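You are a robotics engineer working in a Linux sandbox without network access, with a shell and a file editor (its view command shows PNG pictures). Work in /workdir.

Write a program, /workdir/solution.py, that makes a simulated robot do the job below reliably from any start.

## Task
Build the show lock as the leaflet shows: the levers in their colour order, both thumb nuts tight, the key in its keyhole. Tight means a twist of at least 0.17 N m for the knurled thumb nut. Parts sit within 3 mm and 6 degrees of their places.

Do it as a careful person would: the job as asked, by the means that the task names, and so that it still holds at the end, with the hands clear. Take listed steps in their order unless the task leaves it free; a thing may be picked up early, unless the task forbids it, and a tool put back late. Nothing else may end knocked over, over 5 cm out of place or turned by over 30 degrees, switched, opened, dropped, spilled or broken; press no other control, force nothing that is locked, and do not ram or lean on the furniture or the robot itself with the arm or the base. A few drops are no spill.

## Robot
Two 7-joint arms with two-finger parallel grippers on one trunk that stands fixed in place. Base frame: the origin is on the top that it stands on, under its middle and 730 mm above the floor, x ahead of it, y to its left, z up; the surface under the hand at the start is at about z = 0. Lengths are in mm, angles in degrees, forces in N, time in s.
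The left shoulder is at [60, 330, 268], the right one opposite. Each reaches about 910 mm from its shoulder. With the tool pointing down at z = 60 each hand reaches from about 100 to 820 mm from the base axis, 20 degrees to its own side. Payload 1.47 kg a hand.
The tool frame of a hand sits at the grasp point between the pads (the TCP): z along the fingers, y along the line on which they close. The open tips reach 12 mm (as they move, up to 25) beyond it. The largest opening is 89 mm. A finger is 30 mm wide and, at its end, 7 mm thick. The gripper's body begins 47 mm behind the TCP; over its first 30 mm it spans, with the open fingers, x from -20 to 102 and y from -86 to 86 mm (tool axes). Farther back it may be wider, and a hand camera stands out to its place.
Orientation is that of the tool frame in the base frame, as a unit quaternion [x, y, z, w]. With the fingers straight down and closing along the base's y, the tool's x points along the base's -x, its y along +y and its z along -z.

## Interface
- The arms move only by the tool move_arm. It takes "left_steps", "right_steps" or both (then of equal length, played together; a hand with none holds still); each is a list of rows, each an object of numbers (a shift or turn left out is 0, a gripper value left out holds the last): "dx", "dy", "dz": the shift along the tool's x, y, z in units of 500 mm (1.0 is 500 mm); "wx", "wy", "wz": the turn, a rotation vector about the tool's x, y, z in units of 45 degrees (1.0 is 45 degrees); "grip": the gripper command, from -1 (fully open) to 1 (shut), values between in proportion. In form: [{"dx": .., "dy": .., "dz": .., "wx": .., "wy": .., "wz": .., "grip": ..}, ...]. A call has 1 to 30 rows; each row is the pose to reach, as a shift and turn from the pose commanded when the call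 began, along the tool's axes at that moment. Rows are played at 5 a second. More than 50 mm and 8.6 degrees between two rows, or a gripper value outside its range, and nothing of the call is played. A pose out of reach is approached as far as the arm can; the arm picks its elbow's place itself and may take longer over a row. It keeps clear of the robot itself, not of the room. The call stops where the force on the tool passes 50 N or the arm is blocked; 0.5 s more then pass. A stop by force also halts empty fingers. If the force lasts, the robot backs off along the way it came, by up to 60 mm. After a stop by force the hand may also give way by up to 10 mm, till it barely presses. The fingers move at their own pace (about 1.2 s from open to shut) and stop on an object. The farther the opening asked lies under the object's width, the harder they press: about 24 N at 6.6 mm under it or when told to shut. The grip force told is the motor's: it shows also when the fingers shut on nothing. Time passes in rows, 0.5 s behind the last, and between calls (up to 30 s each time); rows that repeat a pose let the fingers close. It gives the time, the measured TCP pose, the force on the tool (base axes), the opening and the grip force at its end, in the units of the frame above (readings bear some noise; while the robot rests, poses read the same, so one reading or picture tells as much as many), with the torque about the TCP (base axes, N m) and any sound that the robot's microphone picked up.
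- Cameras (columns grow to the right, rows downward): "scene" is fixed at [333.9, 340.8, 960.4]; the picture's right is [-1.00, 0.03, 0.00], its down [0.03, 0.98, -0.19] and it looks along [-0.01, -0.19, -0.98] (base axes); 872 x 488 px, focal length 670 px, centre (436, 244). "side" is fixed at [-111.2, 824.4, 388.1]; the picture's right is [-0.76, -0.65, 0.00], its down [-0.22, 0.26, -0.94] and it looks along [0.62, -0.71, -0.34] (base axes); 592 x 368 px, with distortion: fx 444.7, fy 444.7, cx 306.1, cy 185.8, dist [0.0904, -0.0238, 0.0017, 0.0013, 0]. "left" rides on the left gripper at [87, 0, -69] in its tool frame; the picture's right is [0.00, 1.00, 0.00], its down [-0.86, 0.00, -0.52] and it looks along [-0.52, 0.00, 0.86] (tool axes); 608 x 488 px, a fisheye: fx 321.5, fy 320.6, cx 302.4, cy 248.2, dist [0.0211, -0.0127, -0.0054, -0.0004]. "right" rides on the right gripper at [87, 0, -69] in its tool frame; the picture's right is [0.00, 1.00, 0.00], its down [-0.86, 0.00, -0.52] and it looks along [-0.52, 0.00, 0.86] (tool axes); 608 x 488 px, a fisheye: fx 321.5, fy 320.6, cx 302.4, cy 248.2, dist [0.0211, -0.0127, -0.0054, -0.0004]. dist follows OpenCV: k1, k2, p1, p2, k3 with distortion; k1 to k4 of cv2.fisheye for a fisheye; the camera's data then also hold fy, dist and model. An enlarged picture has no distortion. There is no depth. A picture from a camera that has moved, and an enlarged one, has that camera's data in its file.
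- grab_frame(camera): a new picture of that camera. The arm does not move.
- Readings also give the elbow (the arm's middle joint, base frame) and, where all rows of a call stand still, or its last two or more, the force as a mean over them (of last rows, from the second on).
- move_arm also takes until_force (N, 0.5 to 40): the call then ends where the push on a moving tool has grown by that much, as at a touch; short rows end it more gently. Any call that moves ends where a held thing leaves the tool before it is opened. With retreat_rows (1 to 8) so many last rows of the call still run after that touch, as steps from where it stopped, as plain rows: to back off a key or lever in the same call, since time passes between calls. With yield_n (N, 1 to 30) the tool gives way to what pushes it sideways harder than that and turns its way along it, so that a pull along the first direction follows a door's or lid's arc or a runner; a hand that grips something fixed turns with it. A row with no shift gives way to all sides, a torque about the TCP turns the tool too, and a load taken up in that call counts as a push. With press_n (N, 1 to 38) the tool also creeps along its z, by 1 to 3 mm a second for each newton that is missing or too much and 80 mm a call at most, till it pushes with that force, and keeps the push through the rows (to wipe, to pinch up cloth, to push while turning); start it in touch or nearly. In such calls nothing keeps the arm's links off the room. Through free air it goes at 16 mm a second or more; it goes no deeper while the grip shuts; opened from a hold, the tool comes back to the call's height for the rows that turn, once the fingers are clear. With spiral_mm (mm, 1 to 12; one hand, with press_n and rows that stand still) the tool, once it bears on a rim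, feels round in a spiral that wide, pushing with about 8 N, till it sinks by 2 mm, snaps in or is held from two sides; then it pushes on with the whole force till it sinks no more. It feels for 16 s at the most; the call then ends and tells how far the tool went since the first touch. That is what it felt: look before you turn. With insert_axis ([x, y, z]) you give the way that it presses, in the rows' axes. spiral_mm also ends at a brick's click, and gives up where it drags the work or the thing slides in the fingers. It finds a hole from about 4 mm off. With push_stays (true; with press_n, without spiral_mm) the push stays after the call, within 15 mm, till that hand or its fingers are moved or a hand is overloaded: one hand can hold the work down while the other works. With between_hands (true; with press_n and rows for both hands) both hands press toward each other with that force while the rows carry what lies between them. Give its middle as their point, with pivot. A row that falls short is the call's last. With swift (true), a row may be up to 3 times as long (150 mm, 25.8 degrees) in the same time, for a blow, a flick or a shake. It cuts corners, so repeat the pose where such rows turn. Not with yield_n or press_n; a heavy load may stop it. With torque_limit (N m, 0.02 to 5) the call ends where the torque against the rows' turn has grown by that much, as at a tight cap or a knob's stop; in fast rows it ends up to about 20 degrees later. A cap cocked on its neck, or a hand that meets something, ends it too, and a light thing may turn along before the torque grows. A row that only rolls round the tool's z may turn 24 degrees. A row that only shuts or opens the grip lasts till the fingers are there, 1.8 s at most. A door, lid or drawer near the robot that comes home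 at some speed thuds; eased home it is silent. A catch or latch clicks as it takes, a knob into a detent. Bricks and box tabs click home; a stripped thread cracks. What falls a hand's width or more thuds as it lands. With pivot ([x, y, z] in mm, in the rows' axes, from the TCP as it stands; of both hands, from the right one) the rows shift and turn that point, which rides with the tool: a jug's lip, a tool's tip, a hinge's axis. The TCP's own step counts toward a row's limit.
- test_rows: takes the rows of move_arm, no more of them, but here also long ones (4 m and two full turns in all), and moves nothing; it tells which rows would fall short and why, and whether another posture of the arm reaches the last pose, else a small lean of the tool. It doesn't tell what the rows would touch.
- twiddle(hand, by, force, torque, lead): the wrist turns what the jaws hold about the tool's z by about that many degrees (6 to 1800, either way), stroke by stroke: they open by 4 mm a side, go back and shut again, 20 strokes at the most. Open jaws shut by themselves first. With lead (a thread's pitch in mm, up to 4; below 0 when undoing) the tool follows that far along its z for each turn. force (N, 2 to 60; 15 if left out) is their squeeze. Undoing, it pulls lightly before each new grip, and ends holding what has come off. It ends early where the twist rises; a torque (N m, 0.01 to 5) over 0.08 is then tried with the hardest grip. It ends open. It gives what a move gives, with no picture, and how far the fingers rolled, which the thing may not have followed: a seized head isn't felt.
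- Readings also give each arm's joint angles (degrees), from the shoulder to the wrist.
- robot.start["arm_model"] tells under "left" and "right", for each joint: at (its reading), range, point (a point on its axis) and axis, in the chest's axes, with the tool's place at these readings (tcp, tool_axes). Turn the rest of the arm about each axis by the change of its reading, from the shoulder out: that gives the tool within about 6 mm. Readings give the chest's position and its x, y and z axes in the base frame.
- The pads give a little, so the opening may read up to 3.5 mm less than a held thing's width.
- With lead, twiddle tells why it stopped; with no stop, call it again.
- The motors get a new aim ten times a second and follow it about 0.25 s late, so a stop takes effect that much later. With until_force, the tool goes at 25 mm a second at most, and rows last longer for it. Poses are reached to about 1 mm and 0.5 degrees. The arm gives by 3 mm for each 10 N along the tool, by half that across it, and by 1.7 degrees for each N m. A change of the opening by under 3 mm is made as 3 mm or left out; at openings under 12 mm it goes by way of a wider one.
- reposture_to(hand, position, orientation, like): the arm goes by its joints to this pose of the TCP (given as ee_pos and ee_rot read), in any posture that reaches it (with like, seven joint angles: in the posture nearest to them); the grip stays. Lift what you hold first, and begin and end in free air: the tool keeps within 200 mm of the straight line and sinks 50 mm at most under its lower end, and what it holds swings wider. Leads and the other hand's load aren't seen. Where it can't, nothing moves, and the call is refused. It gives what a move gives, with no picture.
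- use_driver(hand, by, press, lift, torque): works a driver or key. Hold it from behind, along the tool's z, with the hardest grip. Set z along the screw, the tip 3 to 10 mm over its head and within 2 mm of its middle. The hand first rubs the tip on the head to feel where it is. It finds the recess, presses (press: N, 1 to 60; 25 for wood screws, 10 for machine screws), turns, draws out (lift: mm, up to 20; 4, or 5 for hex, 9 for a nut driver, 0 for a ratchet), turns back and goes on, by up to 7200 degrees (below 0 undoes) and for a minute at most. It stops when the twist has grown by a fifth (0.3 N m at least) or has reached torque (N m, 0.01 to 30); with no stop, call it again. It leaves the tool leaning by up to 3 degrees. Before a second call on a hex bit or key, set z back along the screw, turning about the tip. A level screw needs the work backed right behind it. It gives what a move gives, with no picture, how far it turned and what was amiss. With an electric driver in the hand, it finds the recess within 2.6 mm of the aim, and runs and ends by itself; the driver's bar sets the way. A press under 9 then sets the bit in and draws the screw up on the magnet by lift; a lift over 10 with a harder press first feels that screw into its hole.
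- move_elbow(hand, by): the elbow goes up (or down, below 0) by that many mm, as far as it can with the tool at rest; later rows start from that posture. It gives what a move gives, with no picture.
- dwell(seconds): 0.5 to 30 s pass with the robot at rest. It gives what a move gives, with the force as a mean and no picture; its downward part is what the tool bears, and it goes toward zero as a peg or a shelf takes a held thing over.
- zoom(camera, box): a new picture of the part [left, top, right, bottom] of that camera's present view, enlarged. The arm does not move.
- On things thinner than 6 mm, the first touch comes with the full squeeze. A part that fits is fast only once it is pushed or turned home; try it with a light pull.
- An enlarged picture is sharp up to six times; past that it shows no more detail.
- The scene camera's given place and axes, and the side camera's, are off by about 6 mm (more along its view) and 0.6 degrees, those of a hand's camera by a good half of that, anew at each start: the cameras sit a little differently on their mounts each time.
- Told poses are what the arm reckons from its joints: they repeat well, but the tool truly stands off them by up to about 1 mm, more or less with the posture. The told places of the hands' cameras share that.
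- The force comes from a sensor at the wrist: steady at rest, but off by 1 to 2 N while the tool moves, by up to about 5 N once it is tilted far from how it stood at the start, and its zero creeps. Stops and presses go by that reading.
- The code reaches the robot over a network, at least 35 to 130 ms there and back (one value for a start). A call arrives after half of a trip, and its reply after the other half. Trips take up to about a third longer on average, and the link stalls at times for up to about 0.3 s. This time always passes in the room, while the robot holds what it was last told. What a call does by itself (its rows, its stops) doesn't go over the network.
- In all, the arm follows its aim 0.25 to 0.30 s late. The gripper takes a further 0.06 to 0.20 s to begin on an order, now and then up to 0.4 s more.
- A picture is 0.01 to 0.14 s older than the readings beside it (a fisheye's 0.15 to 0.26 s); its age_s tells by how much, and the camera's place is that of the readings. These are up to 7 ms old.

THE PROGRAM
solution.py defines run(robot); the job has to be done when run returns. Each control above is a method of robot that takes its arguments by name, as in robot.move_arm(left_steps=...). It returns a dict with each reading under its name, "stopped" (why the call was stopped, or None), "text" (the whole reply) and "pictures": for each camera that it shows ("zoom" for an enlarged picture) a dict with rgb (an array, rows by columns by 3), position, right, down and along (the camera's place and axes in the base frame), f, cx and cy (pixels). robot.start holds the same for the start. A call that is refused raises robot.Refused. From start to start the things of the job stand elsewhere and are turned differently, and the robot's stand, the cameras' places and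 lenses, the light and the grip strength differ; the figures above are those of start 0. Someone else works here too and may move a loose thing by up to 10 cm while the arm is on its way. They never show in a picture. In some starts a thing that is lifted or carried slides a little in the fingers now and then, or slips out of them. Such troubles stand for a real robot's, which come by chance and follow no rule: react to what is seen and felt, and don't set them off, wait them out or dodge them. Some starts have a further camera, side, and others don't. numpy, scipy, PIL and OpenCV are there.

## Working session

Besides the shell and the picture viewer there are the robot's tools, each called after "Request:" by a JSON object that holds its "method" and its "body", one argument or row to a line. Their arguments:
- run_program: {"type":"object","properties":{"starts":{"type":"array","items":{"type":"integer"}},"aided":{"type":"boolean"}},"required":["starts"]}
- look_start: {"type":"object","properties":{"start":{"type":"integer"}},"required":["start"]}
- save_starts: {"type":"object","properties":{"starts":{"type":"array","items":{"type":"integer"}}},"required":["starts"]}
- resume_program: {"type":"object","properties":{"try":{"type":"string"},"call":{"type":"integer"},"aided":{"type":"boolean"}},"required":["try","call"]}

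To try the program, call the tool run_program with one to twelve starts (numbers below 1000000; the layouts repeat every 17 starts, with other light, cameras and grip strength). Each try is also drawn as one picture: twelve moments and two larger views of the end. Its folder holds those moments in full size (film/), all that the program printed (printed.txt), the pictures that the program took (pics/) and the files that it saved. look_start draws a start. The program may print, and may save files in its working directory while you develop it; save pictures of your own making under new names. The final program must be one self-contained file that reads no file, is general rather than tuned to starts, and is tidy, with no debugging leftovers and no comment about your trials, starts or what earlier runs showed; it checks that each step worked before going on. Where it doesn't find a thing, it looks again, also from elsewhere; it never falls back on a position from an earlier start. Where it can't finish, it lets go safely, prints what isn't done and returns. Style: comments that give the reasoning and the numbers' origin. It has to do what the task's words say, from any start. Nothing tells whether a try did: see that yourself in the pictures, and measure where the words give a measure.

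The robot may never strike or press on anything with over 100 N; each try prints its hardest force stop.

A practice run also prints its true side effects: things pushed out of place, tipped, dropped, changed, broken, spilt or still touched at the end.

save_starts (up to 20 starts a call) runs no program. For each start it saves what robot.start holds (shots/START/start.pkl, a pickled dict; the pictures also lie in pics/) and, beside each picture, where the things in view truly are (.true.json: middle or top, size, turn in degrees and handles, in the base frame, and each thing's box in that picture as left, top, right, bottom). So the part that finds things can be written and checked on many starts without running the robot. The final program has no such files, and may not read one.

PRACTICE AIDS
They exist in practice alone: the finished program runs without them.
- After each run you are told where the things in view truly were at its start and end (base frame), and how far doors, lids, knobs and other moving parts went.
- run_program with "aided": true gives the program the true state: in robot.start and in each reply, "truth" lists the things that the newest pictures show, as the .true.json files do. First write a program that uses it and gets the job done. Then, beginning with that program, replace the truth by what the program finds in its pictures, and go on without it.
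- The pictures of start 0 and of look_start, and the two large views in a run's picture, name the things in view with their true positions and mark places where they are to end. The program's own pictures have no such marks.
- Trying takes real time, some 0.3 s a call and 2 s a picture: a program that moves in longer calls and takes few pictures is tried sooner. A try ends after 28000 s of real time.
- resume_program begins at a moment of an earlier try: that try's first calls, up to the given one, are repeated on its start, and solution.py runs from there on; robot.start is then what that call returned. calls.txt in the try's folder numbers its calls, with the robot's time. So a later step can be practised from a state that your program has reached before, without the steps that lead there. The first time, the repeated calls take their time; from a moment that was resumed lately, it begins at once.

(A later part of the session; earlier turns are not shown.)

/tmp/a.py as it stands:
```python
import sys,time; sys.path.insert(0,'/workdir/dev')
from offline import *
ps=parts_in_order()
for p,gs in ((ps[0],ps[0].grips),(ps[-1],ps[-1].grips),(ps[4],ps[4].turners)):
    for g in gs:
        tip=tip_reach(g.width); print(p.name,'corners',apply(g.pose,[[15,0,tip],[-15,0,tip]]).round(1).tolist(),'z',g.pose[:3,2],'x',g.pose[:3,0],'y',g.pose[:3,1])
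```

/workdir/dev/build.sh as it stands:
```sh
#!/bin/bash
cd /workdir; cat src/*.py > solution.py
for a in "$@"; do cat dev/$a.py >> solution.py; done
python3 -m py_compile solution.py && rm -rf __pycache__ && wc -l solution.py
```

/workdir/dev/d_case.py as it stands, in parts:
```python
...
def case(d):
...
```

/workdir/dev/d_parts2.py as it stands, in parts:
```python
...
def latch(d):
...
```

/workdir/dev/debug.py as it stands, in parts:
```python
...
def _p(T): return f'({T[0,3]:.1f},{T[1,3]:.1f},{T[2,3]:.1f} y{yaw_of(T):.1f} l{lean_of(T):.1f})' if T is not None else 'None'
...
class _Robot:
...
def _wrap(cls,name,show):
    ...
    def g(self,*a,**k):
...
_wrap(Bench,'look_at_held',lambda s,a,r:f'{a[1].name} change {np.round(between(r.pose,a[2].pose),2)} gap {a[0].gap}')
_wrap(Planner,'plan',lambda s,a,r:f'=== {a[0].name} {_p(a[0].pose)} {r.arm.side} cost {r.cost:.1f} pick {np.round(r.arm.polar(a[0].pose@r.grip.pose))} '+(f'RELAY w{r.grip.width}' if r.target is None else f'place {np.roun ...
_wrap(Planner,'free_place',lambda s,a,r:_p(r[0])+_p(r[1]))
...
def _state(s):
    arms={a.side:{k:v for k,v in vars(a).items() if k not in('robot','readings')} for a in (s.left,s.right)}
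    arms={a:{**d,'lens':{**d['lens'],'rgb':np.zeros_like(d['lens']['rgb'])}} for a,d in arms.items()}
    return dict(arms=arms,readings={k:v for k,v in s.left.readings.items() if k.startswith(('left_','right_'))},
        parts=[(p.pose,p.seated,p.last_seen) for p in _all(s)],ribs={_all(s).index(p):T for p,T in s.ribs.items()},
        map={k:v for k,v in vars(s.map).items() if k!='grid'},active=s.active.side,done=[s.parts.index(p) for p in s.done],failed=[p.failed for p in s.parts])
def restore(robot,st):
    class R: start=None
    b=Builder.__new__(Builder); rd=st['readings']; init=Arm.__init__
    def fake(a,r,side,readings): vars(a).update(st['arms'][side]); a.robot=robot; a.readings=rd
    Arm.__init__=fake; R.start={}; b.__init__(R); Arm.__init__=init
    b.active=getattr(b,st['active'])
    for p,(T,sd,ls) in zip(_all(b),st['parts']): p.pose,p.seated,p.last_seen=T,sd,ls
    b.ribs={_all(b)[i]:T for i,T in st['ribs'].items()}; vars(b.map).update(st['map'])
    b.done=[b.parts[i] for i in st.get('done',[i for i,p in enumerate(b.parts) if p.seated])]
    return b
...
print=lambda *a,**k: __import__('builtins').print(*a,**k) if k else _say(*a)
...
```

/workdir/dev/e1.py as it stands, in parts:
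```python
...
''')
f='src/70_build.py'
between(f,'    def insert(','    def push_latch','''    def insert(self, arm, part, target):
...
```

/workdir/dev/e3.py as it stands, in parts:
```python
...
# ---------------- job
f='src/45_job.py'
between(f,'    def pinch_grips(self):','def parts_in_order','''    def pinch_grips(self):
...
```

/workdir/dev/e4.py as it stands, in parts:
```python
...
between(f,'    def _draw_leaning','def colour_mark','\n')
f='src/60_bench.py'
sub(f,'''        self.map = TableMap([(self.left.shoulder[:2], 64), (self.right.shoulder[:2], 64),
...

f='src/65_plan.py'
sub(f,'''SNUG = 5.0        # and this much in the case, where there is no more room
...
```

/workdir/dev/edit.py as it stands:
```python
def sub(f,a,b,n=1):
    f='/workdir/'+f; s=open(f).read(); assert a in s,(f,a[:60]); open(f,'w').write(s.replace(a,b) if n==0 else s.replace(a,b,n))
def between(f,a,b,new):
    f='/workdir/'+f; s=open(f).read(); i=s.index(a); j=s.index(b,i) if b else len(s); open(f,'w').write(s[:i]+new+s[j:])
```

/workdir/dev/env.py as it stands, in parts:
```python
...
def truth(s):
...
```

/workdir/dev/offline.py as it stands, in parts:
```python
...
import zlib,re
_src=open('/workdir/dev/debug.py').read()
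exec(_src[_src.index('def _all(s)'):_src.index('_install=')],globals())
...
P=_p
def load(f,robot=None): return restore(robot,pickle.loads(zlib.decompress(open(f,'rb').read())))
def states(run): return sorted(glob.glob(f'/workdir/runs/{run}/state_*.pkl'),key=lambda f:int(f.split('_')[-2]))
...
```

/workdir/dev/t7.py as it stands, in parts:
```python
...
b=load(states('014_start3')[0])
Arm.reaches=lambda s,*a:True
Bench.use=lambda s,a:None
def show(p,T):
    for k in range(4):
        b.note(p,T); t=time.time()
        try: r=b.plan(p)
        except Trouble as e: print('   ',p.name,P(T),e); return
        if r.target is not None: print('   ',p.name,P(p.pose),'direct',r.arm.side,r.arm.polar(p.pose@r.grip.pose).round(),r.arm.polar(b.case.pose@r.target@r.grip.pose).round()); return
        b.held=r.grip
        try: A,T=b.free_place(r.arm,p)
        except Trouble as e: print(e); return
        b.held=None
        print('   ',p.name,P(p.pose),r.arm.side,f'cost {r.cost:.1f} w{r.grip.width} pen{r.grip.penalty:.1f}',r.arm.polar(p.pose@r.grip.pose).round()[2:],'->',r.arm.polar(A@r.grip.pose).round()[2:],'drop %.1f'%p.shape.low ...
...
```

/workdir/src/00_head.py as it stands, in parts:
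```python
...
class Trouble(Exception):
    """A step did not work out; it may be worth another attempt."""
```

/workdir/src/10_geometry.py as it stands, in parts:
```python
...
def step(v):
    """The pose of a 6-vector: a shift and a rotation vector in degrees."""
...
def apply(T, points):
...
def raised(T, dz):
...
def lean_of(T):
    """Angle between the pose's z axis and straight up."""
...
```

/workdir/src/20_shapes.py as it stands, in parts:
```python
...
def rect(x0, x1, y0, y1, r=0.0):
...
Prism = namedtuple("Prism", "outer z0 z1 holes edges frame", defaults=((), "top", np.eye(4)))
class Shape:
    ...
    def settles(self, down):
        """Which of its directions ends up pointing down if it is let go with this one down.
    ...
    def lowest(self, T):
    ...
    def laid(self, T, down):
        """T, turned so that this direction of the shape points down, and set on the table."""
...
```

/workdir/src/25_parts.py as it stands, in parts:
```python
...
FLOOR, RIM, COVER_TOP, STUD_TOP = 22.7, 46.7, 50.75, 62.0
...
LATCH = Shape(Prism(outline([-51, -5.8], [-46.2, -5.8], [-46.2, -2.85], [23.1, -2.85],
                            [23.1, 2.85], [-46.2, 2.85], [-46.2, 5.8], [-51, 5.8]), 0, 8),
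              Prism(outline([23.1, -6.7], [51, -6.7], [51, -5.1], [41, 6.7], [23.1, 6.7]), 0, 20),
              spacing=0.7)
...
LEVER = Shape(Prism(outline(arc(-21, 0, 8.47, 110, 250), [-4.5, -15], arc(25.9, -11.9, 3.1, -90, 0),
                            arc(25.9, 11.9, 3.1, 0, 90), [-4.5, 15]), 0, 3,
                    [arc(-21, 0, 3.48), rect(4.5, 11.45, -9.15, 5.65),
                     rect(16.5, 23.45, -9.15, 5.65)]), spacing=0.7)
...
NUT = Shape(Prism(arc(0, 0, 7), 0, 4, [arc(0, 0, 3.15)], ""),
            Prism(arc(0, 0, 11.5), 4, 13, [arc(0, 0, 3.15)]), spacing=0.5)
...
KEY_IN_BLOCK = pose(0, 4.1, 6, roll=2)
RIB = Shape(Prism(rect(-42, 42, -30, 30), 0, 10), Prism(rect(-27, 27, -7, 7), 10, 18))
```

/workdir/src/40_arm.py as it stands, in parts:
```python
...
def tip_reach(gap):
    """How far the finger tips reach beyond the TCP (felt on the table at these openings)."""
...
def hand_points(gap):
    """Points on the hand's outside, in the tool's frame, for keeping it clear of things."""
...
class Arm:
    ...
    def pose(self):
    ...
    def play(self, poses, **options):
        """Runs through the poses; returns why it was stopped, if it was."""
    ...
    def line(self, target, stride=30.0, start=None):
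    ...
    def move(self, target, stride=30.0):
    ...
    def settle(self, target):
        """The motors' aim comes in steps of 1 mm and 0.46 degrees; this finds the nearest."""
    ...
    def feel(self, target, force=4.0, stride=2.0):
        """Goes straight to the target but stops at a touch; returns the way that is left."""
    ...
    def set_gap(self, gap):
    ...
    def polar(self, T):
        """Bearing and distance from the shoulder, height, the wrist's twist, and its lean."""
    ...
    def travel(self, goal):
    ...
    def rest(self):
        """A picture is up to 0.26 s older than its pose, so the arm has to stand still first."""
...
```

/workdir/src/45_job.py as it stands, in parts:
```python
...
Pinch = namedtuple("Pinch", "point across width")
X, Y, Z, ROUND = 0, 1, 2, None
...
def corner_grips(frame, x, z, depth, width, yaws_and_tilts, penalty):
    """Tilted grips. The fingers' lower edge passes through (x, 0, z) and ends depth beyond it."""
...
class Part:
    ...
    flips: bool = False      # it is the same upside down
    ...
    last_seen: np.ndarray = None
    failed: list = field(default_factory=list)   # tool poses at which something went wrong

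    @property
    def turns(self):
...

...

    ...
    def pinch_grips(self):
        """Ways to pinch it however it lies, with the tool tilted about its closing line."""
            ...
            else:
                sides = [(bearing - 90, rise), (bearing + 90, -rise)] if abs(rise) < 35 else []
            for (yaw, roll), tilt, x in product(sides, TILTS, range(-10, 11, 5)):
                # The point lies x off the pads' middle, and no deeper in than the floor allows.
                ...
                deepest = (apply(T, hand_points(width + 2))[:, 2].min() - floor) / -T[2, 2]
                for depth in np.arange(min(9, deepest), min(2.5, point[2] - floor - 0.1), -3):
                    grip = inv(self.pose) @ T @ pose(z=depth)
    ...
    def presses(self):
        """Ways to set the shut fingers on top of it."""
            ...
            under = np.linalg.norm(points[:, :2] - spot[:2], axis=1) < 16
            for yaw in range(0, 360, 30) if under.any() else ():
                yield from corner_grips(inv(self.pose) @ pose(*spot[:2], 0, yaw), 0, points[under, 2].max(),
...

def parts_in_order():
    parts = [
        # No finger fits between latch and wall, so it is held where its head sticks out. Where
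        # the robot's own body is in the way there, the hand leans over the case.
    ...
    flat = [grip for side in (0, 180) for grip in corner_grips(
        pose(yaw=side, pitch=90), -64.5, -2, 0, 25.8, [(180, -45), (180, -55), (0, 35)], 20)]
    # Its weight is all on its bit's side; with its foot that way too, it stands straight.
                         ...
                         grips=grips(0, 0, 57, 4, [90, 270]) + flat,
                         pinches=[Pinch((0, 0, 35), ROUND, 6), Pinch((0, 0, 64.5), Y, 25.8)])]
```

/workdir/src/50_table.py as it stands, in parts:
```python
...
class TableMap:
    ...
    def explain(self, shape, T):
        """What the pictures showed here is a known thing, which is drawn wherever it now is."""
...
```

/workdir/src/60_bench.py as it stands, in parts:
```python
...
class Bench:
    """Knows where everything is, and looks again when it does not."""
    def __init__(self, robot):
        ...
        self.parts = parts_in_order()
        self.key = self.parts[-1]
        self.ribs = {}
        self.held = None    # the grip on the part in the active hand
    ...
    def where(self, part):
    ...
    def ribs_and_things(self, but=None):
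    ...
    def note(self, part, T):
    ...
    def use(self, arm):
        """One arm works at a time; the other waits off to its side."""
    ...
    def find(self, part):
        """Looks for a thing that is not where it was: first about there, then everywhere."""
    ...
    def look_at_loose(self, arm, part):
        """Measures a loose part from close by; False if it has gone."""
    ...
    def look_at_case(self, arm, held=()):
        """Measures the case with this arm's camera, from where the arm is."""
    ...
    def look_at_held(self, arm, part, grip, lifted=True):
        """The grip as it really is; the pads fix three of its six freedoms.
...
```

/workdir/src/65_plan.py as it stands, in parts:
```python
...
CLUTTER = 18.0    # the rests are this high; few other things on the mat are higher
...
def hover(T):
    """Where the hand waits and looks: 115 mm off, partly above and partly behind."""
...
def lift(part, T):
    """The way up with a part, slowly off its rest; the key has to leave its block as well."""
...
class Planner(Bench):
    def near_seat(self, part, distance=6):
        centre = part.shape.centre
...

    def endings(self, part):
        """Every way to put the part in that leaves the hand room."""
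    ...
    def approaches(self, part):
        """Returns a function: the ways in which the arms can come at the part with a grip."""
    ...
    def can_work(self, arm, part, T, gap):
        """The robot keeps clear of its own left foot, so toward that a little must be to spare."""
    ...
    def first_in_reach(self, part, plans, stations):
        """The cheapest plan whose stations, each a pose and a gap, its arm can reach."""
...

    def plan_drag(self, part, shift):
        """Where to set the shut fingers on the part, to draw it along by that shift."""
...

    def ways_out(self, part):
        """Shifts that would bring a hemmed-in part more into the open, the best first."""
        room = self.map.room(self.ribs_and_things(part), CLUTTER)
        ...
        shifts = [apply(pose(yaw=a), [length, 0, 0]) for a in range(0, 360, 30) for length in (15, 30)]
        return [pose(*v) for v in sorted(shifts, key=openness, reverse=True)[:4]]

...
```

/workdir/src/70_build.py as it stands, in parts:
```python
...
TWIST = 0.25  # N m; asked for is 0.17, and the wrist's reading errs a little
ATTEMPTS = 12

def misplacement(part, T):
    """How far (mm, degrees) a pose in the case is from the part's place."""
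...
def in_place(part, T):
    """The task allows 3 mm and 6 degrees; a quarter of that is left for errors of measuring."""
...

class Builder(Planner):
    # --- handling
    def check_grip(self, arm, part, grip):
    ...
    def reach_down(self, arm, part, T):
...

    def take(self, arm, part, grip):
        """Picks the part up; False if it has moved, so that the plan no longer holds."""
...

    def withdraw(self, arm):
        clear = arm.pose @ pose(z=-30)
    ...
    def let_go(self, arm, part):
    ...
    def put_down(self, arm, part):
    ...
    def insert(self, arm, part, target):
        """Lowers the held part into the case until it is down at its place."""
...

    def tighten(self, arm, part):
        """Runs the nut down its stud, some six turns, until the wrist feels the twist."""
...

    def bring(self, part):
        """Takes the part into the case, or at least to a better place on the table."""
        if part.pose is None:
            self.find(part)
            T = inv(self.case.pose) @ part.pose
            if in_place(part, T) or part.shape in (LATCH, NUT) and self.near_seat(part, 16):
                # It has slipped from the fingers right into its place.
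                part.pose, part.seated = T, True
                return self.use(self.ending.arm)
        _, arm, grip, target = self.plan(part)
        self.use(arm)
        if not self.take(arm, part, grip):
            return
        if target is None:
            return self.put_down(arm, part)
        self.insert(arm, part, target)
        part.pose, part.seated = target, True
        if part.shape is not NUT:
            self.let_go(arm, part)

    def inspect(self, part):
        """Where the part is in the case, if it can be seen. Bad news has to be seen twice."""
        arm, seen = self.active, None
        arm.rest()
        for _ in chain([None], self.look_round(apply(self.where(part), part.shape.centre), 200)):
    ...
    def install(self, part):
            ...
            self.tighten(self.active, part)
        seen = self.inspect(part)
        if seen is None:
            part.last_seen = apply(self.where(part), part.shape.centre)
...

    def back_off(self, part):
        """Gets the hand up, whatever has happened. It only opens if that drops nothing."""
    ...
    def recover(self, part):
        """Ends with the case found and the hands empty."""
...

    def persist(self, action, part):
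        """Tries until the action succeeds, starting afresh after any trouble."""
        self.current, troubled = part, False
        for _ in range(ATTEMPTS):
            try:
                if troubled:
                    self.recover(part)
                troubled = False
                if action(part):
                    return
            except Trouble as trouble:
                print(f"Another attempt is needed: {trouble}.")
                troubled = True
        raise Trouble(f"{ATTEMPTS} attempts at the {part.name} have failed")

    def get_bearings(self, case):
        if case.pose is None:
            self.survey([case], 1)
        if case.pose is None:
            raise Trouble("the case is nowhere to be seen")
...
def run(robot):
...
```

```bash
cd /workdir/dev && cat > e5.py <<'EOF'
from edit import *
f='src/65_plan.py'
between(f,'    def near_seat(self','    def endings(self','')
between(f,'    def plan_drag(self','    def ways_out','''    def plan_drag(self, part, goal):
        """Where to set the shut fingers on the part, to draw it along to that pose."""
        ways, room = self.approaches(part), self.map.room(self.ribs_and_things(part), CLUTTER)
        track = [part.pose @ step(share * between(part.pose, goal)) for share in (0, 0.5, 1)]
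        plans = [way._replace(cost=way.cost + grip.penalty) for grip in part.presses()
                 if min(room(apply(T @ grip.pose, hand_points(0))) for T in track) >= 0
                 for way in ways(grip)]
        return self.first_in_reach(part, plans, lambda p: [(T @ p.grip.pose, 0) for T in track[::2]])

''')
sub(f,'"""Shifts that would bring a hemmed-in part more into the open, the best first."""','"""Poses close by at which a hemmed-in part would lie more in the open, the best first."""')
sub(f,'return [pose(*v) for v in sorted','return [pose(*v) @ part.pose for v in sorted')
between('src/45_job.py','            for yaw in range(0, 360, 30) if under.any()','\n\ndef parts_in','''            for yaw, tilt in product(range(0, 360, 30), (0, 25)) if under.any() else ():
                yield from corner_grips(inv(self.pose) @ pose(*spot[:2], 0, yaw), 0, points[under, 2].max(),
                                        0, 0, [(0, tilt)], np.linalg.norm(spot - middle) / 10 + tilt / 5)
''')
sub('src/45_job.py','''    failed: list = field(default_factory=list)   # tool poses at which something went wrong
''','''    failed: list = field(default_factory=list)   # poses that have been tried in vain
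    fumbles: int = 0         # how often in a row it could not be taken
''')
f='src/70_build.py'
sub(f,'ATTEMPTS = 12','ATTEMPTS = 30  # for each part; fewer if the same thing keeps going wrong')
sub(f,'''class Builder(Planner):''','''def on_its_way(part, T):
    """Whether a part at this pose in the case can be got home without lifting it again."""
    if part.shape is LATCH:
        return (np.abs(between(part.seat @ pose(8), T)) < (10, 2.5, 2.5, 8, 5, 5)).all()
    if part.shape is NUT:
        return lean_of(T) < 10 and (np.abs((T - part.seat)[:3, 3]) < (2.5, 2.5, 16)).all()
    if part.shape is LEVER:
        return (np.abs(between(part.seat @ pose(-21), T @ pose(-21))) < (2, 2, 1.5, 5, 5, 12)).all()
    return in_place(part, T)


class Builder(Planner):''')
between(f,'    def take(self','    def withdraw','''    def come_to(self, part, plan):
        """Hovers by the part and measures it; False if the plan no longer holds."""
        arm, planned = plan.arm, part.pose
        self.use(arm)
        arm.set_gap(plan.gap)
        arm.travel(hover(planned @ plan.grip.pose))
        arm.rest()
        if not self.look_at_loose(arm, part):
            part.pose = None
            return False
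        T = part.pose @ plan.grip.pose
        part.failed.append(T)
        return np.abs(between(planned, part.pose)).max() < 12 and self.can_work(arm, part, T, plan.gap)

    def take(self, part, plan):
        arm, grip, T = plan.arm, plan.grip, part.pose @ plan.grip.pose
        part.fumbles += 1
        self.reach_down(arm, part, T)
        low = part.shape.lowest(part.pose)
        if low < 2 and apply(T, hand_points(grip.width))[:, 2].min() < low + 0.5:
            # A thin part leaves no margin for the arm's own error, so the tips feel for the table.
            arm.feel(raised(arm.pose, -1.5), force=3, stride=0.7)
        arm.set_gap(0)
        held = grip._replace(pose=inv(part.pose) @ arm.pose)
        self.check_grip(arm, part, held)
        # A pinch may hide the part, but to be set down elsewhere it need not be measured.
        with suppress(*[Trouble] * (plan.target is None)):
            held = self.look_at_held(arm, part, held, lifted=False)
        self.held, part.last_seen, part.pose = held, apply(part.pose, part.shape.centre), None
        off, up, away = lift(part, arm.pose)
        arm.run(arm.line(off, 6) + arm.line(up, start=off) + arm.line(away, start=up))
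        self.check_grip(arm, part, self.held)
        part.failed.pop()
        part.fumbles = 0

    def drag(self, part, goals):
        """Draws a part along under the shut fingers, whose rubber holds better than its bed."""
        for goal in goals:
            if plan := self.plan_drag(part, goal):
                break
        else:
            part.pose = None
            raise Trouble(f"no arm can get at the {part.name}")
        arm, shift, part.fumbles = plan.arm, goal @ inv(part.pose), 0
        if self.come_to(part, plan):
            T = part.pose @ plan.grip.pose
            part.last_seen, part.pose = apply(goal, part.shape.centre), None
            arm.move(T @ pose(z=-50))
            arm.feel(T @ pose(z=2), stride=5)
            arm.play([arm.pose] * 3 + arm.line(shift @ arm.pose, 3), press_n=4)
            self.withdraw(arm)

''')
sub(f,'''    def tighten(self, arm, part):''','''    def comb(self, arm, part):
        """Lines up all the levers on the pivot, by closing the fingers to just over their width."""
        def tool():
            T = self.case.pose @ part.seat @ self.ending.grip.pose
            return raised(T, FLOOR + 3.5 + tip_reach(31) - T[2, 3])

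        # 39 mm is all that fits beside the latch. It takes in levers up to 5 degrees out.
        arm.set_gap(39)
        arm.travel(hover(tool()))
        arm.rest()
        self.look_at_case(arm)
        arm.settle(raised(tool(), RIM - FLOOR))
        arm.feel(raised(arm.pose, FLOOR - RIM), force=3)
        arm.set_gap(31.5)
        arm.set_gap(37)
        part.pose = part.seat
        self.withdraw(arm)

    def tighten(self, arm, part):''')
between(f,'    def bring(self','    def inspect','''    def bring(self, part):
        """Takes the part into the case, or at least to a better place on the table."""
        if part.pose is None:
            self.find(part)
        T = inv(self.case.pose) @ part.pose
        if self.ending and on_its_way(part, T):
            if part.shape is LEVER and misplacement(part, T)[1] > 5:
                return self.drag(part, [self.case.pose @ part.seat])
            part.pose, part.seated = T, True
            return self.use(self.ending.arm)
        plan = self.plan(part) if part.fumbles < 3 else None
        if plan is None:
            return self.drag(part, self.ways_out(part))
        if not self.come_to(part, plan):
            return
        self.take(part, plan)
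        if plan.target is None:
            return self.put_down(plan.arm, part)
        self.insert(plan.arm, part, plan.target)
        part.pose, part.seated = plan.target, True
        if part.shape is not NUT:
            self.let_go(plan.arm, part)

''')
between(f,'''        seen = self.inspect(part)
        if seen is None:''','    def back_off','''        # The last lever hides the others, which may have been turned a little meanwhile.
        if part.shape is LEVER and (part is self.levers[-1] or misplacement(part, part.pose)[1] > 2):
            self.comb(self.active, part)
        seen = self.inspect(part)
        if seen is not None and in_place(part, seen):
            part.pose = seen
            return True
        part.last_seen = apply(self.where(part), part.shape.centre)
        if seen is None or part.shape is not NUT:
            part.pose, part.seated = None, False
        raise Trouble(f"the {part.name} is not to be seen in its place")

''')
between(f,'    def persist(self','    def get_bearings','''    def persist(self, action, part):
        """Tries until the action succeeds, starting afresh after any trouble."""
        self.current, troubles, troubled = part, Counter(), False
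        for _ in range(ATTEMPTS):
            try:
                if troubled:
                    self.recover(part)
                troubled = False
                if action(part):
                    return
            except Trouble as trouble:
                troubled = True
                troubles[str(trouble)] += 1
                if troubles[str(trouble)] > ATTEMPTS / 5:
                    raise
                print(f"Another attempt is needed: {trouble}.")
        raise Trouble(f"{ATTEMPTS} attempts at the {part.name} have failed")

''')
sub('src/60_bench.py','''        self.key = self.parts[-1]
''','''        self.key, self.levers = self.parts[-1], [p for p in self.parts if p.shape is LEVER]
''')
EOF
python3 e5.py; cd ..; dev/build.sh debug; cat dev/mkres.py; sed -n 1,200p runs/015_start1/log.txt | grep -v "^.*\] *\(  \|travel\|feel\|settle\)" | head -40
```

```text
2127 solution.py
# usage: mkres.py rundir partname  -> dev/res.py ; build with: dev/build.sh debug res
import sys,glob,base64
f=sorted(glob.glob(f'/workdir/runs/{sys.argv[1]}/state_*_{sys.argv[2]}.pkl'),key=lambda f:int(f.split('_')[-2]))[int(sys.argv[3]) if len(sys.argv)>3 else 0]; call=int(f.split('_')[-2])
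open('/workdir/dev/res.py','w').write(f"\n_BLOB={base64.b64encode(open(f,'rb').read())!r}\ndef _run(robot):\n    resume(robot,_BLOB,{call}+1).assemble()\n"); print('resume at call',call)
[44s c27] calibrate left fix [-2.85  4.49  1.44 -0.02  0.09 -0.06] case (277.6,305.6,-0.0 y164.8 l0.0)
[146s c94] calibrate right fix [-2.12 -2.1  -2.45  0.12  0.09  0.26] case (277.0,305.6,-0.0 y164.7 l0.0)
[146s c99] plan === latch bar (233.5,412.9,-0.1 y-0.2 l0.0) right cost 5.1 pick [ 74. 768.  37.  16.   0.  30.  -0.] RELAY w27.9
[170s c113] look_at_held latch bar change [-0.03 -0.48  0.04 -0.21  0.08  0.04] gap 28.0
[172s c114] install TROUBLE the part has slipped out of the fingers
[172s c114] PRINT Another attempt is needed: the part has slipped out of the fingers.
[177s c117] recover done
[181s c122] fallen? latch bar [238. 409.  12.] True 0.94 (228.9,405.3,-0.4 y11.4 l2.8)
[187s c132] confirm latch bar False None
[194s c137] fallen? latch bar [237. 409.  12.] True 0.99 (228.7,405.9,-2.9 y12.0 l1.2)
[204s c147] confirm latch bar False None
[216s c157] fallen? latch bar [205. 310.  12.] True 0.43 (261.4,270.7,55.0 y164.5 l83.9)
[216s c157] fallen? latch bar [205. 310.  12.] False 0.43 (256.6,272.7,65.0 y165.5 l87.0)
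[216s c158] fallen? latch bar [336. 337.  12.] True 0.42 (324.8,337.2,70.9 y-15.4 l86.6)
[216s c158] fallen? latch bar [336. 337.  12.] False 0.46 (301.1,338.1,69.8 y165.0 l21.3)
[293s c165] fallen? latch bar [235. 408.  12.] True 0.95 (229.2,406.1,-1.4 y12.0 l0.7)
[300s c169] confirm latch bar True (229.3,406.0,0.0 y12.0 l0.0)
[300s c169] find latch bar (229.3,406.0,0.0 y12.0 l0.0)
[306s c175] plan === latch bar (229.3,406.0,0.0 y12.0 l0.0) right cost 5.1 pick [ 74. 768.  37.  28.  -0.  30.   0.] RELAY w27.9
[334s c190] look_at_held latch bar change [ 0.33 -0.13  0.05 -0.39  0.11 -0.15] gap 28.0
[338s c192] free_place (240.0,180.0,0.0 y-90.0 l0.0)(240.0,180.0,0.0 y-90.0 l0.0)
[354s c202] plan === latch bar (240.0,180.0,0.0 y-90.0 l0.0) right cost 6.5 pick [ 69. 503.  33.  21.  -0. -25.  -0.] place [ 78. 638.  55. -93.]
[377s c217] look_at_held latch bar change [ 0.16  0.21  0.02 -0.24 -0.21 -0.29] gap 14.1
[388s c221] look_at_held latch bar change [ 0.78 -0.01 -0.3   0.06 -2.4  -0.4 ] gap 14.1
[392s c226] look_at_held latch bar change [-0.08 -0.05  0.07  0.07  0.02 -0.09] gap 14.1
[421s c243] inspect >>> latch bar [0.3 1.2] [-0.2  0.3  0.1  0.1 -0.3 -1.1]
[436s c253] plan === bolt (345.1,471.9,-0.7 y1.3 l0.2) left cost 3.5 pick [ 24. 346.  26. -23.  -0.  -0.  -0.] RELAY w21.6
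[456s c264] look_at_held bolt change [ 0.17 -0.23  0.2   0.01 -0.15  0.14] gap 22.1
[459s c266] free_place (280.0,160.0,0.2 y-150.1 l0.5)(280.1,160.0,0.3 y-150.1 l0.9)
[486s c276] plan === bolt (280.1,160.0,0.3 y-150.1 l0.9) right cost 5.5 pick [ 68. 507.  31.  52.  -1.   0.   0.] place [ 76. 669.  54.  -2.]
[508s c287] look_at_held bolt change [-0.6  -0.25  0.3   0.25 -0.17  0.05] gap 38.1
[516s c291] look_at_held bolt change [ 0.16 -0.04  0.2  -0.21 -0.32 -0.25] gap 38.1
[521s c296] look_at_held bolt change [-0.06 -0.2  -0.47  0.12  0.03  0.28] gap 38.1
[531s c305] look_at_held bolt change [ 0.   -0.11  0.13  0.06 -0.07  0.08] gap 38.1
[542s c313] inspect >>> bolt [0.7 0.6] [ 0.6 -0.3 -0.2  0.4 -0.1 -0.4]
[542s c315] plan === sleeve (245.7,-12.3,-0.2 y129.0 l0.2) right cost 9.1 pick [ 60. 365.  38. -21.  -0.  -0.  -0.] place [ 71. 696.  61.   3.]
[559s c327] look_at_held sleeve change [-0.48 -0.35  0.1  -0.07  0.09 -0.57] gap 14.7
[569s c331] look_at_held sleeve change [0.03 0.16 0.43 0.03 0.03 0.3 ] gap 14.7
```

```bash
cd /workdir/dev && cat > e6.py <<'EOF'
from edit import *
f='dev/debug.py'
sub(f,"""_wrap(Planner,'plan',lambda s,a,r:f'=== {a[0].name} {_p(a[0].pose)} {r.arm.side} cost {r.cost:.1f} pick {np.round(r.arm.polar(a[0].pose@r.grip.pose))} '""",
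"""_wrap(Planner,'plan_drag',lambda s,a,r:f'=== {a[0].name} {_p(a[0].pose)} to {_p(a[1])} '+('NONE' if r is None else f'{r.arm.side} cost {r.cost:.1f} {_p(a[0].pose@r.grip.pose)}'))
_wrap(Builder,'comb',lambda s,a,r:'done')
_wrap(Planner,'plan',lambda s,a,r:f'=== {a[0].name} {_p(a[0].pose)} NONE' if r is None else f'=== {a[0].name} {_p(a[0].pose)} {r.arm.side} cost {r.cost:.1f} gap {r.gap} pick {np.round(r.arm.polar(a[0].pose@r.grip.pose))} '""")
sub(f,"if k!='grid'}","if k not in('grid','apart')}")
sub(f,"""vars(b.map).update(st['map'])""","""vars(b.map).update({k:(v if v.shape==b.map.free.shape else v.repeat(2,0).repeat(2,1)) for k,v in st['map'].items() if k!='feet'})""")
sub(f,"""    def fake(a,r,side,readings): vars(a)""","""    def fake(a,r,side,readings): a.stuck=False; vars(a)""")
sub('dev/t7.py',"Arm.reaches=lambda s,*a:True","Arm.reaches=lambda s,*a:True\nArm.set_gap=lambda s,g:None")
sub('dev/t7.py',"        if r.target is not None:","        if r is None: print('   NO PLAN',P(p.pose)); return\n        if r.target is not None:")
EOF
python3 e6.py; cat > t12.py <<'EOF'
from offline import *
import time
Arm.reaches=lambda s,*a:True
Arm.set_gap=lambda s,g:None
Bench.use=lambda s,a:None
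for run in sys.argv[1:]:
    b=load(states(run)[-1])
    for s,T in b.ribs_and_things(): b.map.explain(s,T) if s is RIB else 0
    p=[q for q in b.parts if q not in b.done][0]
    if p.pose is None: print(run,p.name,'no pose'); continue
    t=time.time(); r=b.plan(p)
    print(run,p.name,P(p.pose), None if r is None else (r.arm.side,round(r.cost,1),r.grip.width,r.gap,r.arm.polar(p.pose@r.grip.pose).round(),r.target is not None),f'{time.time()-t:.1f}s')
    t=time.time(); g=b.ways_out(p); r=b.plan_drag(p,g[0])
    print('   drag',[P(x) for x in g[:2]],None if r is None else (r.arm.side,round(r.cost,1),P(p.pose@r.grip.pose)),f'{time.time()-t:.1f}s')
EOF
(python3 t12.py 015_start1 015_start6 015_start7 015_start8 015_start9 015_start12 015_start14 > /tmp/a.txt 2>&1 &) ; timeout 550 python3 t7.py; cat /tmp/a.txt
```

```text
[('latch bar', '(321.0,375.4,0.0 y-110.6 l0.1)'), ('bolt', '(212.3,304.4,-0.7 y-3.2 l0.4)'), ('sleeve', '(208.8,47.9,-0.3 y95.2 l0.1)'), ('follower', '(236.6,-110.4,0.1 y61.6 l0.2)'), ('nut', '(381.2,178.1,-0.1 y0.1 l0.0)'), ('nut', '(386.0,425.5,0.0 y1.1 l0.1)'), ('key', 'None')]
sleeve (0, 1, 0)
    sleeve (305.0,319.9,7.5 y26.3 l90.0) left cost 5.1 w15 pen1.1 [ 26. -62.   0.   0.  -0.] -> [27. 56. -0. 70. -0.] drop 0.3 lean 160->180 1.5s
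    sleeve (319.9,359.8,0.0 y-33.7 l0.0) direct left [   7.  263.   38. -131.    0.   -0.   -0.] [-52. 257.  61. -46.   0.   0.  -0.]
follower (1, 0, 0)
    follower (286.7,321.2,9.5 y-56.4 l90.0) left cost 3.5 w13.6 pen1.1 [26. 31. -0.  0.  0.] -> [ 42. -57.   0.  80.  -0.] drop -0.0 lean 10->0 1.3s
    follower (360.0,120.0,0.0 y-93.6 l0.0) direct right [ 56. 541.  51. -50.   0.  -0.   0.] [ 77. 528.  73.  16.  -0.  -0.  -0.]
follower (0.9, 0.4, 0.16)
    follower (290.8,316.9,9.5 y-35.0 l90.0) left cost 3.6 w13.6 pen1.1 [26. 51.  0.  0.  0.] -> [ 42. -59.   0.  80.   0.] drop -0.0 lean 10->0 1.2s
    follower (360.0,140.0,0.0 y-115.0 l0.0) direct right [ 57. 558.  51.  88.   0.   0.   0.] [ 77. 528.  73.  -4.  -0.  -0.  -0.]
follower (0, 0, 1)
    follower (300.0,330.1,32.0 y-30.0 l179.8) left cost 35.5 w13.6 pen2.0 [49. -0. -0. -0.  0.] -> [ 28. 112.   0.  70.  -0.] drop 0.0 lean 110->90 3.0s
    follower (360.1,224.0,9.5 y0.2 l90.0) left cost 3.7 w13.6 pen1.1 [ 26. 103.   0.  -0.   0.] -> [ 42. -61.  -0.  80.  -0.] drop 0.0 lean 10->0 1.3s
    follower (340.0,160.0,0.0 y122.1 l0.0) direct right [ 60. 564.  51. -18.   0.  -0.  -0.] [ 77. 528.  73.  16.  -0.  -0.  -0.]
nut (0, 0, 1)
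    nut (300.0,330.0,13.0 y-30.0 l179.8) left cost 35.8 w23 pen2.3 [26. -0. -0. -0.  0.] -> [29. 56. -0. 70.  0.] drop 0.0 lean 110->90 2.6s
    nut (316.7,354.4,11.5 y-30.3 l90.0) left cost 4.7 w23 pen1.0 [28. 51.  0. -0. -0.] -> [ 28. 100.   0.  70.  -0.] drop -0.0 lean 20->0 2.2s
    nut (200.0,-20.0,0.0 y-120.6 l0.0) direct left [-68. 377.  30.   8.   0.   0.  -0.] [-38. 269.  81. -10.  -0.   0.   0.]
nut (1, 0, 0)
    nut (294.6,326.4,11.5 y-56.3 l90.0) left cost 4.6 w23 pen1.0 [28. 32. -0. -0. -0.] -> [ 28. -70.   0.  70.  -0.] drop 0.0 lean 20->0 2.4s
    nut (280.0,240.0,0.0 y-93.7 l0.0) direct left [-22. 238.  30. -71.  -0.   0.  -0.] [-38. 269.  81. -10.  -0.   0.   0.]
latch (0, 1, 0)
    latch bar (305.1,321.4,6.4 y30.7 l90.0) left cost 4.9 w27.9 pen1.1 [ 27. 114.  -1.   0.  -0.] -> [ 34. -45.   0.  70.  -0.] drop 0.0 lean 20->0 1.2s
    latch bar (180.0,-60.0,0.0 y150.0 l0.0) direct left [-77. 377.  28.  47.  -0.  -0.  -0.] [ -32.  290.   51. -155.    0.   -0.    0.]
latch (0, -1, 0)
    latch bar (295.1,338.7,6.4 y29.3 l90.0) left cost 32.6 w20 pen1.5 [26. 26. -0.  0.  0.] -> [26. 63. -0. -0. -0.] drop 0.0 lean 90->90 1.2s
    latch bar (240.0,-70.0,6.4 y0.0 l90.0) left cost 32.7 w20 pen1.5 [26. 63. -0. -0. -0.] -> [26. 34.  0.  0.  0.] drop -0.0 lean 90->90 1.4s
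    latch bar (245.0,-71.3,6.4 y-30.0 l90.0) left cost 32.6 w20 pen1.5 [26. 34. -0. -0. -0.] -> [26. 92. -0.  0. -0.] drop -0.0 lean 90->90 1.4s
    latch bar (235.0,-71.3,6.4 y30.0 l90.0) left cost 32.8 w20 pen1.5 [ 26. -88.   0.  -0.  -0.] -> [26.  7. -0.  0. -0.] drop -0.0 lean 90->90 1.6s
latch (0, 0, 1)
    latch bar (301.4,330.8,16.1 y-150.0 l170.8) left cost 15.5 w5.7 pen5.2 [ 30.  29.   0. -35.   0.] -> [ 48. -56.  -0.  80.   0.] drop 0.0 lean 74->0 1.9s
    latch bar (360.0,100.0,0.0 y-90.0 l0.0) direct left [-42. 405.  28. 132.   0.   0.  -0.] [ -32.  290.   51. -155.    0.   -0.    0.]
bolt (0, 1, 0)
    bolt (305.4,320.7,10.8 y30.0 l90.0) left cost 4.7 w37.4 pen0.5 [ 26. 114.  -0.  -0.   0.] -> [28. 97.  0. 70. -0.] drop -0.0 lean 20->1 1.8s
    bolt (200.0,20.1,0.3 y-59.8 l0.9) direct left [-65. 377.  31. -85.  -1.  -0.  -0.] [-40. 286.  54. -58.   0.   0.  -0.]
bolt (0, 0, 1)
    bolt (299.7,329.8,21.5 y-150.0 l179.0) left cost 12.8 w16 pen3.5 [ 33.  29.   0. -35.   0.] -> [ 54. -56.   0.  80.   0.] drop 0.0 lean 64->1 2.1s
    bolt (360.0,100.1,0.3 y-90.0 l0.9) direct left [ -42.  402.   31. -138.   -1.    0.    0.] [-40. 286.  54. -58.   0.   0.  -0.]
collar (1, 0, 0)
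    collar (297.9,328.6,7.5 y-56.3 l90.0) left cost 8.7 w15 pen2.1 [26. 32. -0. -0. -0.] -> [ 24. -75.   0.  65.  -0.] drop 2.3 lean 25->0 1.1s
    collar (160.0,-100.0,-0.4 y-153.7 l0.0) direct left [-77. 441.  26.   3.  -0.  -0.  -0.] [-51. 222.  67.   4.  -0.   0.   0.]
red (0, 0, 1)
    red lever (300.0,329.8,3.1 y-30.0 l179.8) left cost 14.1 w30 pen3.0 [ 29. -28.  -0. -25.  -0.] -> [ 44. 103.  -0.  75.   0.] drop 0.0 lean 80->0 0.8s
    red lever (199.8,-20.1,0.0 y-150.0 l0.0) direct left [-72. 382.  25. -78.   0.   0.  -0.] [-44. 259.  52.  36.  -0.   0.   0.]
red (0, 0, -1)
    red lever (300.0,330.0,0.0 y30.0 l0.0) direct left [  3. 264.  25.  27.   0.   0.  -0.] [-44. 259.  52.  36.  -0.   0.   0.]
key (1, 0, 0)
   NO PLAN (265.1,313.3,3.0 y115.5 l90.0)
key (-1, 0, 0)
   NO PLAN (331.9,351.9,3.0 y-55.5 l90.0)
015_start1 red lever (276.7,300.1,26.2 y173.0 l0.7) None 0.3s
   drag ['(306.7,300.1,26.2 y173.0 l0.7)', '(276.7,330.1,26.2 y173.0 l0.7)'] None 0.4s
015_start6 latch bar (151.7,216.4,6.4 y13.9 l90.0) ('right', np.float64(38.2), 8, 18.0, array([ 81., 558.,  29., -67.,   0.,  -0.,  -0.]), False) 0.5s
   drag ['(136.7,190.4,6.4 y13.9 l90.0)', '(151.7,186.4,6.4 y13.9 l90.0)'] ('right', np.float64(4.4), '(169.1,223.1,38.3 y-0.0 l180.0)') 0.4s
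015_start7 latch bar (203.6,417.0,-0.1 y-52.7 l0.1) ('left', np.float64(16.4), 13.4, 23.4, array([ 18., 177.,  33., 109.,  -0., -25.,  -0.]), True) 0.2s
   drag ['(188.6,443.0,-0.1 y-52.7 l0.1)', '(218.6,443.0,-0.1 y-52.7 l0.1)'] ('right', np.float64(7.5), '(211.6,406.6,48.8 y-60.0 l155.0)') 0.5s
015_start8 nut (124.7,261.0,0.4 y-6.0 l0.2) ('right', np.float64(6.4), 23, 33.0, array([  83.,  589.,   29., -123.,   -0.,  -15.,   -0.]), False) 1.1s
   drag ['(139.7,287.0,0.4 y-6.0 l0.2)', '(117.2,248.0,0.4 y-6.0 l0.2)'] ('right', np.float64(7.5), '(126.9,262.2,42.3 y-30.0 l155.0)') 0.4s
015_start9 latch bar (159.8,300.4,-0.2 y-115.3 l0.2) ('right', np.float64(6.5), 27.9, 37.9, array([  82.,  603.,   34., -107.,   -0.,  -15.,   -0.]), False) 0.4s
   drag ['(144.8,326.4,-0.2 y-115.3 l0.2)', '(174.8,326.4,-0.2 y-115.3 l0.2)'] ('right', np.float64(10.8), '(172.4,325.1,36.6 y-30.0 l155.0)') 0.4s
015_start12 red lever (477.5,249.6,13.9 y5.0 l23.1) None 0.2s
   drag ['(464.6,257.1,13.9 y5.0 l23.1)', '(490.5,257.1,13.9 y5.0 l23.1)'] ('left', np.float64(1.0), '(479.4,249.4,47.8 y-0.0 l180.0)') 0.5s
015_start14 nut (136.5,380.8,0.0 y4.1 l0.0) ('left', np.float64(7.1), 23, 33.0, array([ 34., 101.,  30.,   6.,  -0., -25.,  -0.]), False) 1.1s
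   drag ['(121.5,406.8,0.0 y4.1 l0.0)', '(151.5,406.8,0.0 y4.1 l0.0)'] ('left', np.float64(9.3), '(141.7,377.7,41.8 y30.0 l155.0)') 0.4s
```

```bash
cd /workdir/dev && python3 - <<'EOF'
from edit import *
sub('src/45_job.py','min(2.5, point[2] - floor - 0.1)','min(2.5, point[2] - floor - 0.6)')
EOF
cat > t13.py <<'EOF'
from offline import *
from collections import Counter
Arm.reaches=lambda s,*a:True
Arm.set_gap=lambda s,g:None
Bench.use=lambda s,a:None
def why(b,p):
    room=b.map.room(b.ribs_and_things(p),18); C=Counter()
    for g in chain(p.pinch_grips(),p.grips):
        T=p.pose@g.pose; pts=hand_points(g.width-2); r='ok'
        if lean_of(T)<122: r='lean'
        elif room(apply(T,pts))<0: r='close'
        else:
            pts=hand_points(g.width+5)
            if room(np.vstack([apply(T@pose(z=-k),pts) for k in (0,15,40)]))<0: r='open'
        bad=[apply(T,q).round() for q in pts if room(apply(T,q)[None])<0][:1]
        C[g.width,r]+=1
        if C[g.width,r]<3: print(g.width,r,P(T),bad)
    print(C)
if __name__=='__main__':
    b=load(states('015_start12')[-1]); [b.map.explain(RIB,T) for T in b.ribs.values()]
    p=b.parts[4]; print(P(p.pose),P(b.ribs[p]),p.shape.lowest(p.pose),p.pose[:3,:3]); why(b,p)
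    b=load(states('014_start3')[0]); p=b.key
    for k in range(4): b.parts[k].pose=None
    b.note(p,p.shape.laid(pose(300,330,0,30),p.shape.settles(np.array((1.,0,0))))); why(b,p)
    b=load(states('015_start1')[-1]); p=b.parts[4]; r=b.plan_drag(p,b.case.pose@p.seat); print(r and (r.arm.side,r.cost,P(inv(b.case.pose)@p.pose@r.grip.pose)))
EOF
python3 t13.py
```

```text
(477.5,249.6,13.9 y5.0 l23.1) (478.3,266.2,0.0 y-0.1 l0.1) 7.845457824624971 [[ 1.   -0.1  -0.01]
 [ 0.09  0.92 -0.39]
 [ 0.04  0.39  0.92]]
58.5 close (475.8,258.9,31.4 y95.0 l177.5) [array([505., 261.,  11.])]
58.5 close (476.2,253.9,31.4 y95.0 l177.5) [array([505., 259.,  11.])]
30 close (504.3,242.7,36.7 y-175.0 l156.9) [array([518., 241.,   9.])]
30 close (504.3,242.7,36.7 y5.0 l156.9) [array([491., 238.,   7.])]
Counter({(58.5, 'close'): 26, (30, 'close'): 4})
4 lean (339.1,348.7,3.0 y-64.5 l90.0) [array([384., 432.,   7.])]
4 lean (339.1,348.7,3.0 y115.5 l90.0) [array([323., 325.,  -3.])]
25.8 lean (328.9,346.1,-23.4 y-158.9 l45.2) [array([327., 322.,  -1.])]
25.8 lean (333.3,348.1,-21.7 y-160.8 l55.1) [array([325., 329.,  -1.])]
25.8 close (330.7,342.4,29.4 y-150.0 l134.8) [array([331., 324.,  -1.])]
25.8 close (335.0,344.6,27.7 y-148.1 l124.9) [array([331., 324.,  -1.])]
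Counter({(25.8, 'lean'): 3, (25.8, 'close'): 3, (4, 'lean'): 2})
('right', np.float64(5.337743592101404), '(1.5,6.4,54.6 y-104.7 l179.9)')
```

```bash
cd /workdir/dev && python3 - <<'EOF'
from edit import *
sub('src/45_job.py','''                sides = [(bearing - 90, rise), (bearing + 90, -rise)] if abs(rise) < 35 else []
''','''                # A slight lean is put right by the pads as they close.
                roll = rise * (abs(rise) > 8)
                sides = [(bearing - 90, roll), (bearing + 90, -roll)] if abs(rise) < 35 else []
''')
sub('src/45_job.py',"-64.5, -2, 0, 25.8","-64.5, -0.9, 0, 25.8")
sub('src/45_job.py',"pinches=[Pinch((0, 0, 35), ROUND, 6), Pinch((0, 0, 64.5), Y, 25.8)])]","pinches=[Pinch((0, 0, 64.5), Y, 25.8), Pinch((0, -4.3, 12), Y, 14.7)])]")
sub('src/25_parts.py',"Prism(rect(-42, 42, -30, 30), 0, 10), Prism(rect(-27, 27, -7, 7), 10, 18)","Prism(rect(-42, 42, -30, 30), 0, 8), Prism(rect(-27, 27, -7, 7), 8, 18)")
EOF
python3 t7.py key latch red; python3 - <<'EOF'
from env import *
for t in truth(0): print(t['name'],t['centre'],t.get('size'))
EOF
```

```text
[('latch bar', '(321.0,375.4,0.0 y-110.6 l0.1)'), ('bolt', '(212.3,304.4,-0.7 y-3.2 l0.4)'), ('sleeve', '(208.8,47.9,-0.3 y95.2 l0.1)'), ('follower', '(236.6,-110.4,0.1 y61.6 l0.2)'), ('nut', '(381.2,178.1,-0.1 y0.1 l0.0)'), ('nut', '(386.0,425.5,0.0 y1.1 l0.1)'), ('key', 'None')]
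latch (0, 1, 0)
    latch bar (305.1,321.4,6.4 y30.7 l90.0) left cost 4.9 w27.9 pen1.0 [ 27. 114.   0.  -0.  -0.] -> [ 34. -45.   0.  70.  -0.] drop 0.0 lean 20->0 1.3s
    latch bar (180.0,-60.0,0.0 y149.3 l0.0) direct left [-77. 377.  28.  47.  -0.  -0.  -0.] [ -32.  290.   51. -155.    0.   -0.    0.]
latch (0, -1, 0)
    latch bar (295.1,338.7,6.4 y29.3 l90.0) left cost 8.1 w27.9 pen4.4 [ 26. -62.   0.   0.  -0.] -> [  33. -137.   -0.   70.   -0.] drop 0.0 lean 20->0 1.0s
    latch bar (180.0,0.0,0.0 y-119.3 l0.0) direct left [-75. 380.  28. 136.  -0.   0.  -0.] [ -32.  290.   51. -155.    0.   -0.    0.]
latch (0, 0, 1)
    latch bar (301.4,330.8,16.1 y-150.0 l170.8) left cost 15.5 w5.7 pen5.2 [ 30.  29.  -0. -35.  -0.] -> [ 48. -56.   0.  80.   0.] drop 0.0 lean 74->0 1.7s
    latch bar (360.0,100.0,0.0 y-90.0 l0.0) direct left [-42. 405.  28. 132.   0.   0.  -0.] [ -32.  290.   51. -155.    0.   -0.    0.]
red (0, 0, 1)
    red lever (300.0,329.8,3.1 y-30.0 l179.8) left cost 14.1 w30 pen3.0 [ 29. -28.  -0. -25.  -0.] -> [ 44. 103.  -0.  75.   0.] drop 0.0 lean 80->0 0.8s
    red lever (199.8,-20.1,0.0 y-150.0 l0.0) direct left [-72. 382.  25. -78.   0.   0.  -0.] [-44. 259.  52.  36.  -0.   0.   0.]
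red (0, 0, -1)
    red lever (300.0,330.0,0.0 y30.0 l0.0) direct left [  3. 264.  25.  27.   0.   0.  -0.] [-44. 259.  52.  36.  -0.   0.   0.]
key (1, 0, 0)
    key (265.1,313.3,3.0 y115.5 l90.0) direct left [  2. 266.  31.  26.   5. -35.   2.] [-57. 240.  89.  50.  -0.  55.   0.]
key (-1, 0, 0)
    key (331.9,351.9,3.0 y-55.5 l90.0) direct right [ 72. 671.  29. -44.   7.  55.  -4.] [ 68. 488.  99. -75.  -0. -35.  -0.]
show lock case [297.0, 143.0, 31.0] [170.0, 124.0, 62.0]
lock bolt [237.0, 355.0, 10.0] [112.0, 22.0, 20.0]
red lock lever [473.0, 252.0, 20.0] [58.0, 30.0, 3.0]
blue lock lever [475.0, 148.0, 20.0] [58.0, 30.0, 3.0]
gold lock lever [477.0, 44.0, 20.0] [58.0, 30.0, 3.0]
green lock lever [474.0, 200.0, 20.0] [58.0, 30.0, 3.0]
purple lock lever [476.0, 96.0, 20.0] [58.0, 30.0, 3.0]
pivot collar [249.0, -11.0, 21.0] [15.0, 14.0, 5.0]
latch bar [203.0, 405.0, 10.0] [102.0, 14.0, 20.0]
handle follower [272.0, 264.0, 16.0] [19.0, 28.0, 32.0]
keyway sleeve [98.0, 82.0, 12.0] [15.0, 15.0, 23.0]
clear lock cover [335.0, -47.0, 30.0] [128.0, 92.0, 23.0]
show lock key [423.0, 353.0, 45.0] [6.0, 26.0, 78.0]
knurled thumb nut [293.0, 411.0, 7.0] [24.0, 23.0, 13.0]
knurled thumb nut [195.0, 269.0, 7.0] [24.0, 23.0, 13.0]
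cover rest [364.0, -38.0, 9.0] [104.0, 84.0, 18.0]
```

```bash
cd /workdir && dev/build.sh debug && rm -rf keep/src_018 && cp -r src keep/src_018 && python3 -m pyflakes solution.py 2>&1 | head
```

```text
2131 solution.py
python3.13: No module named pyflakes
```

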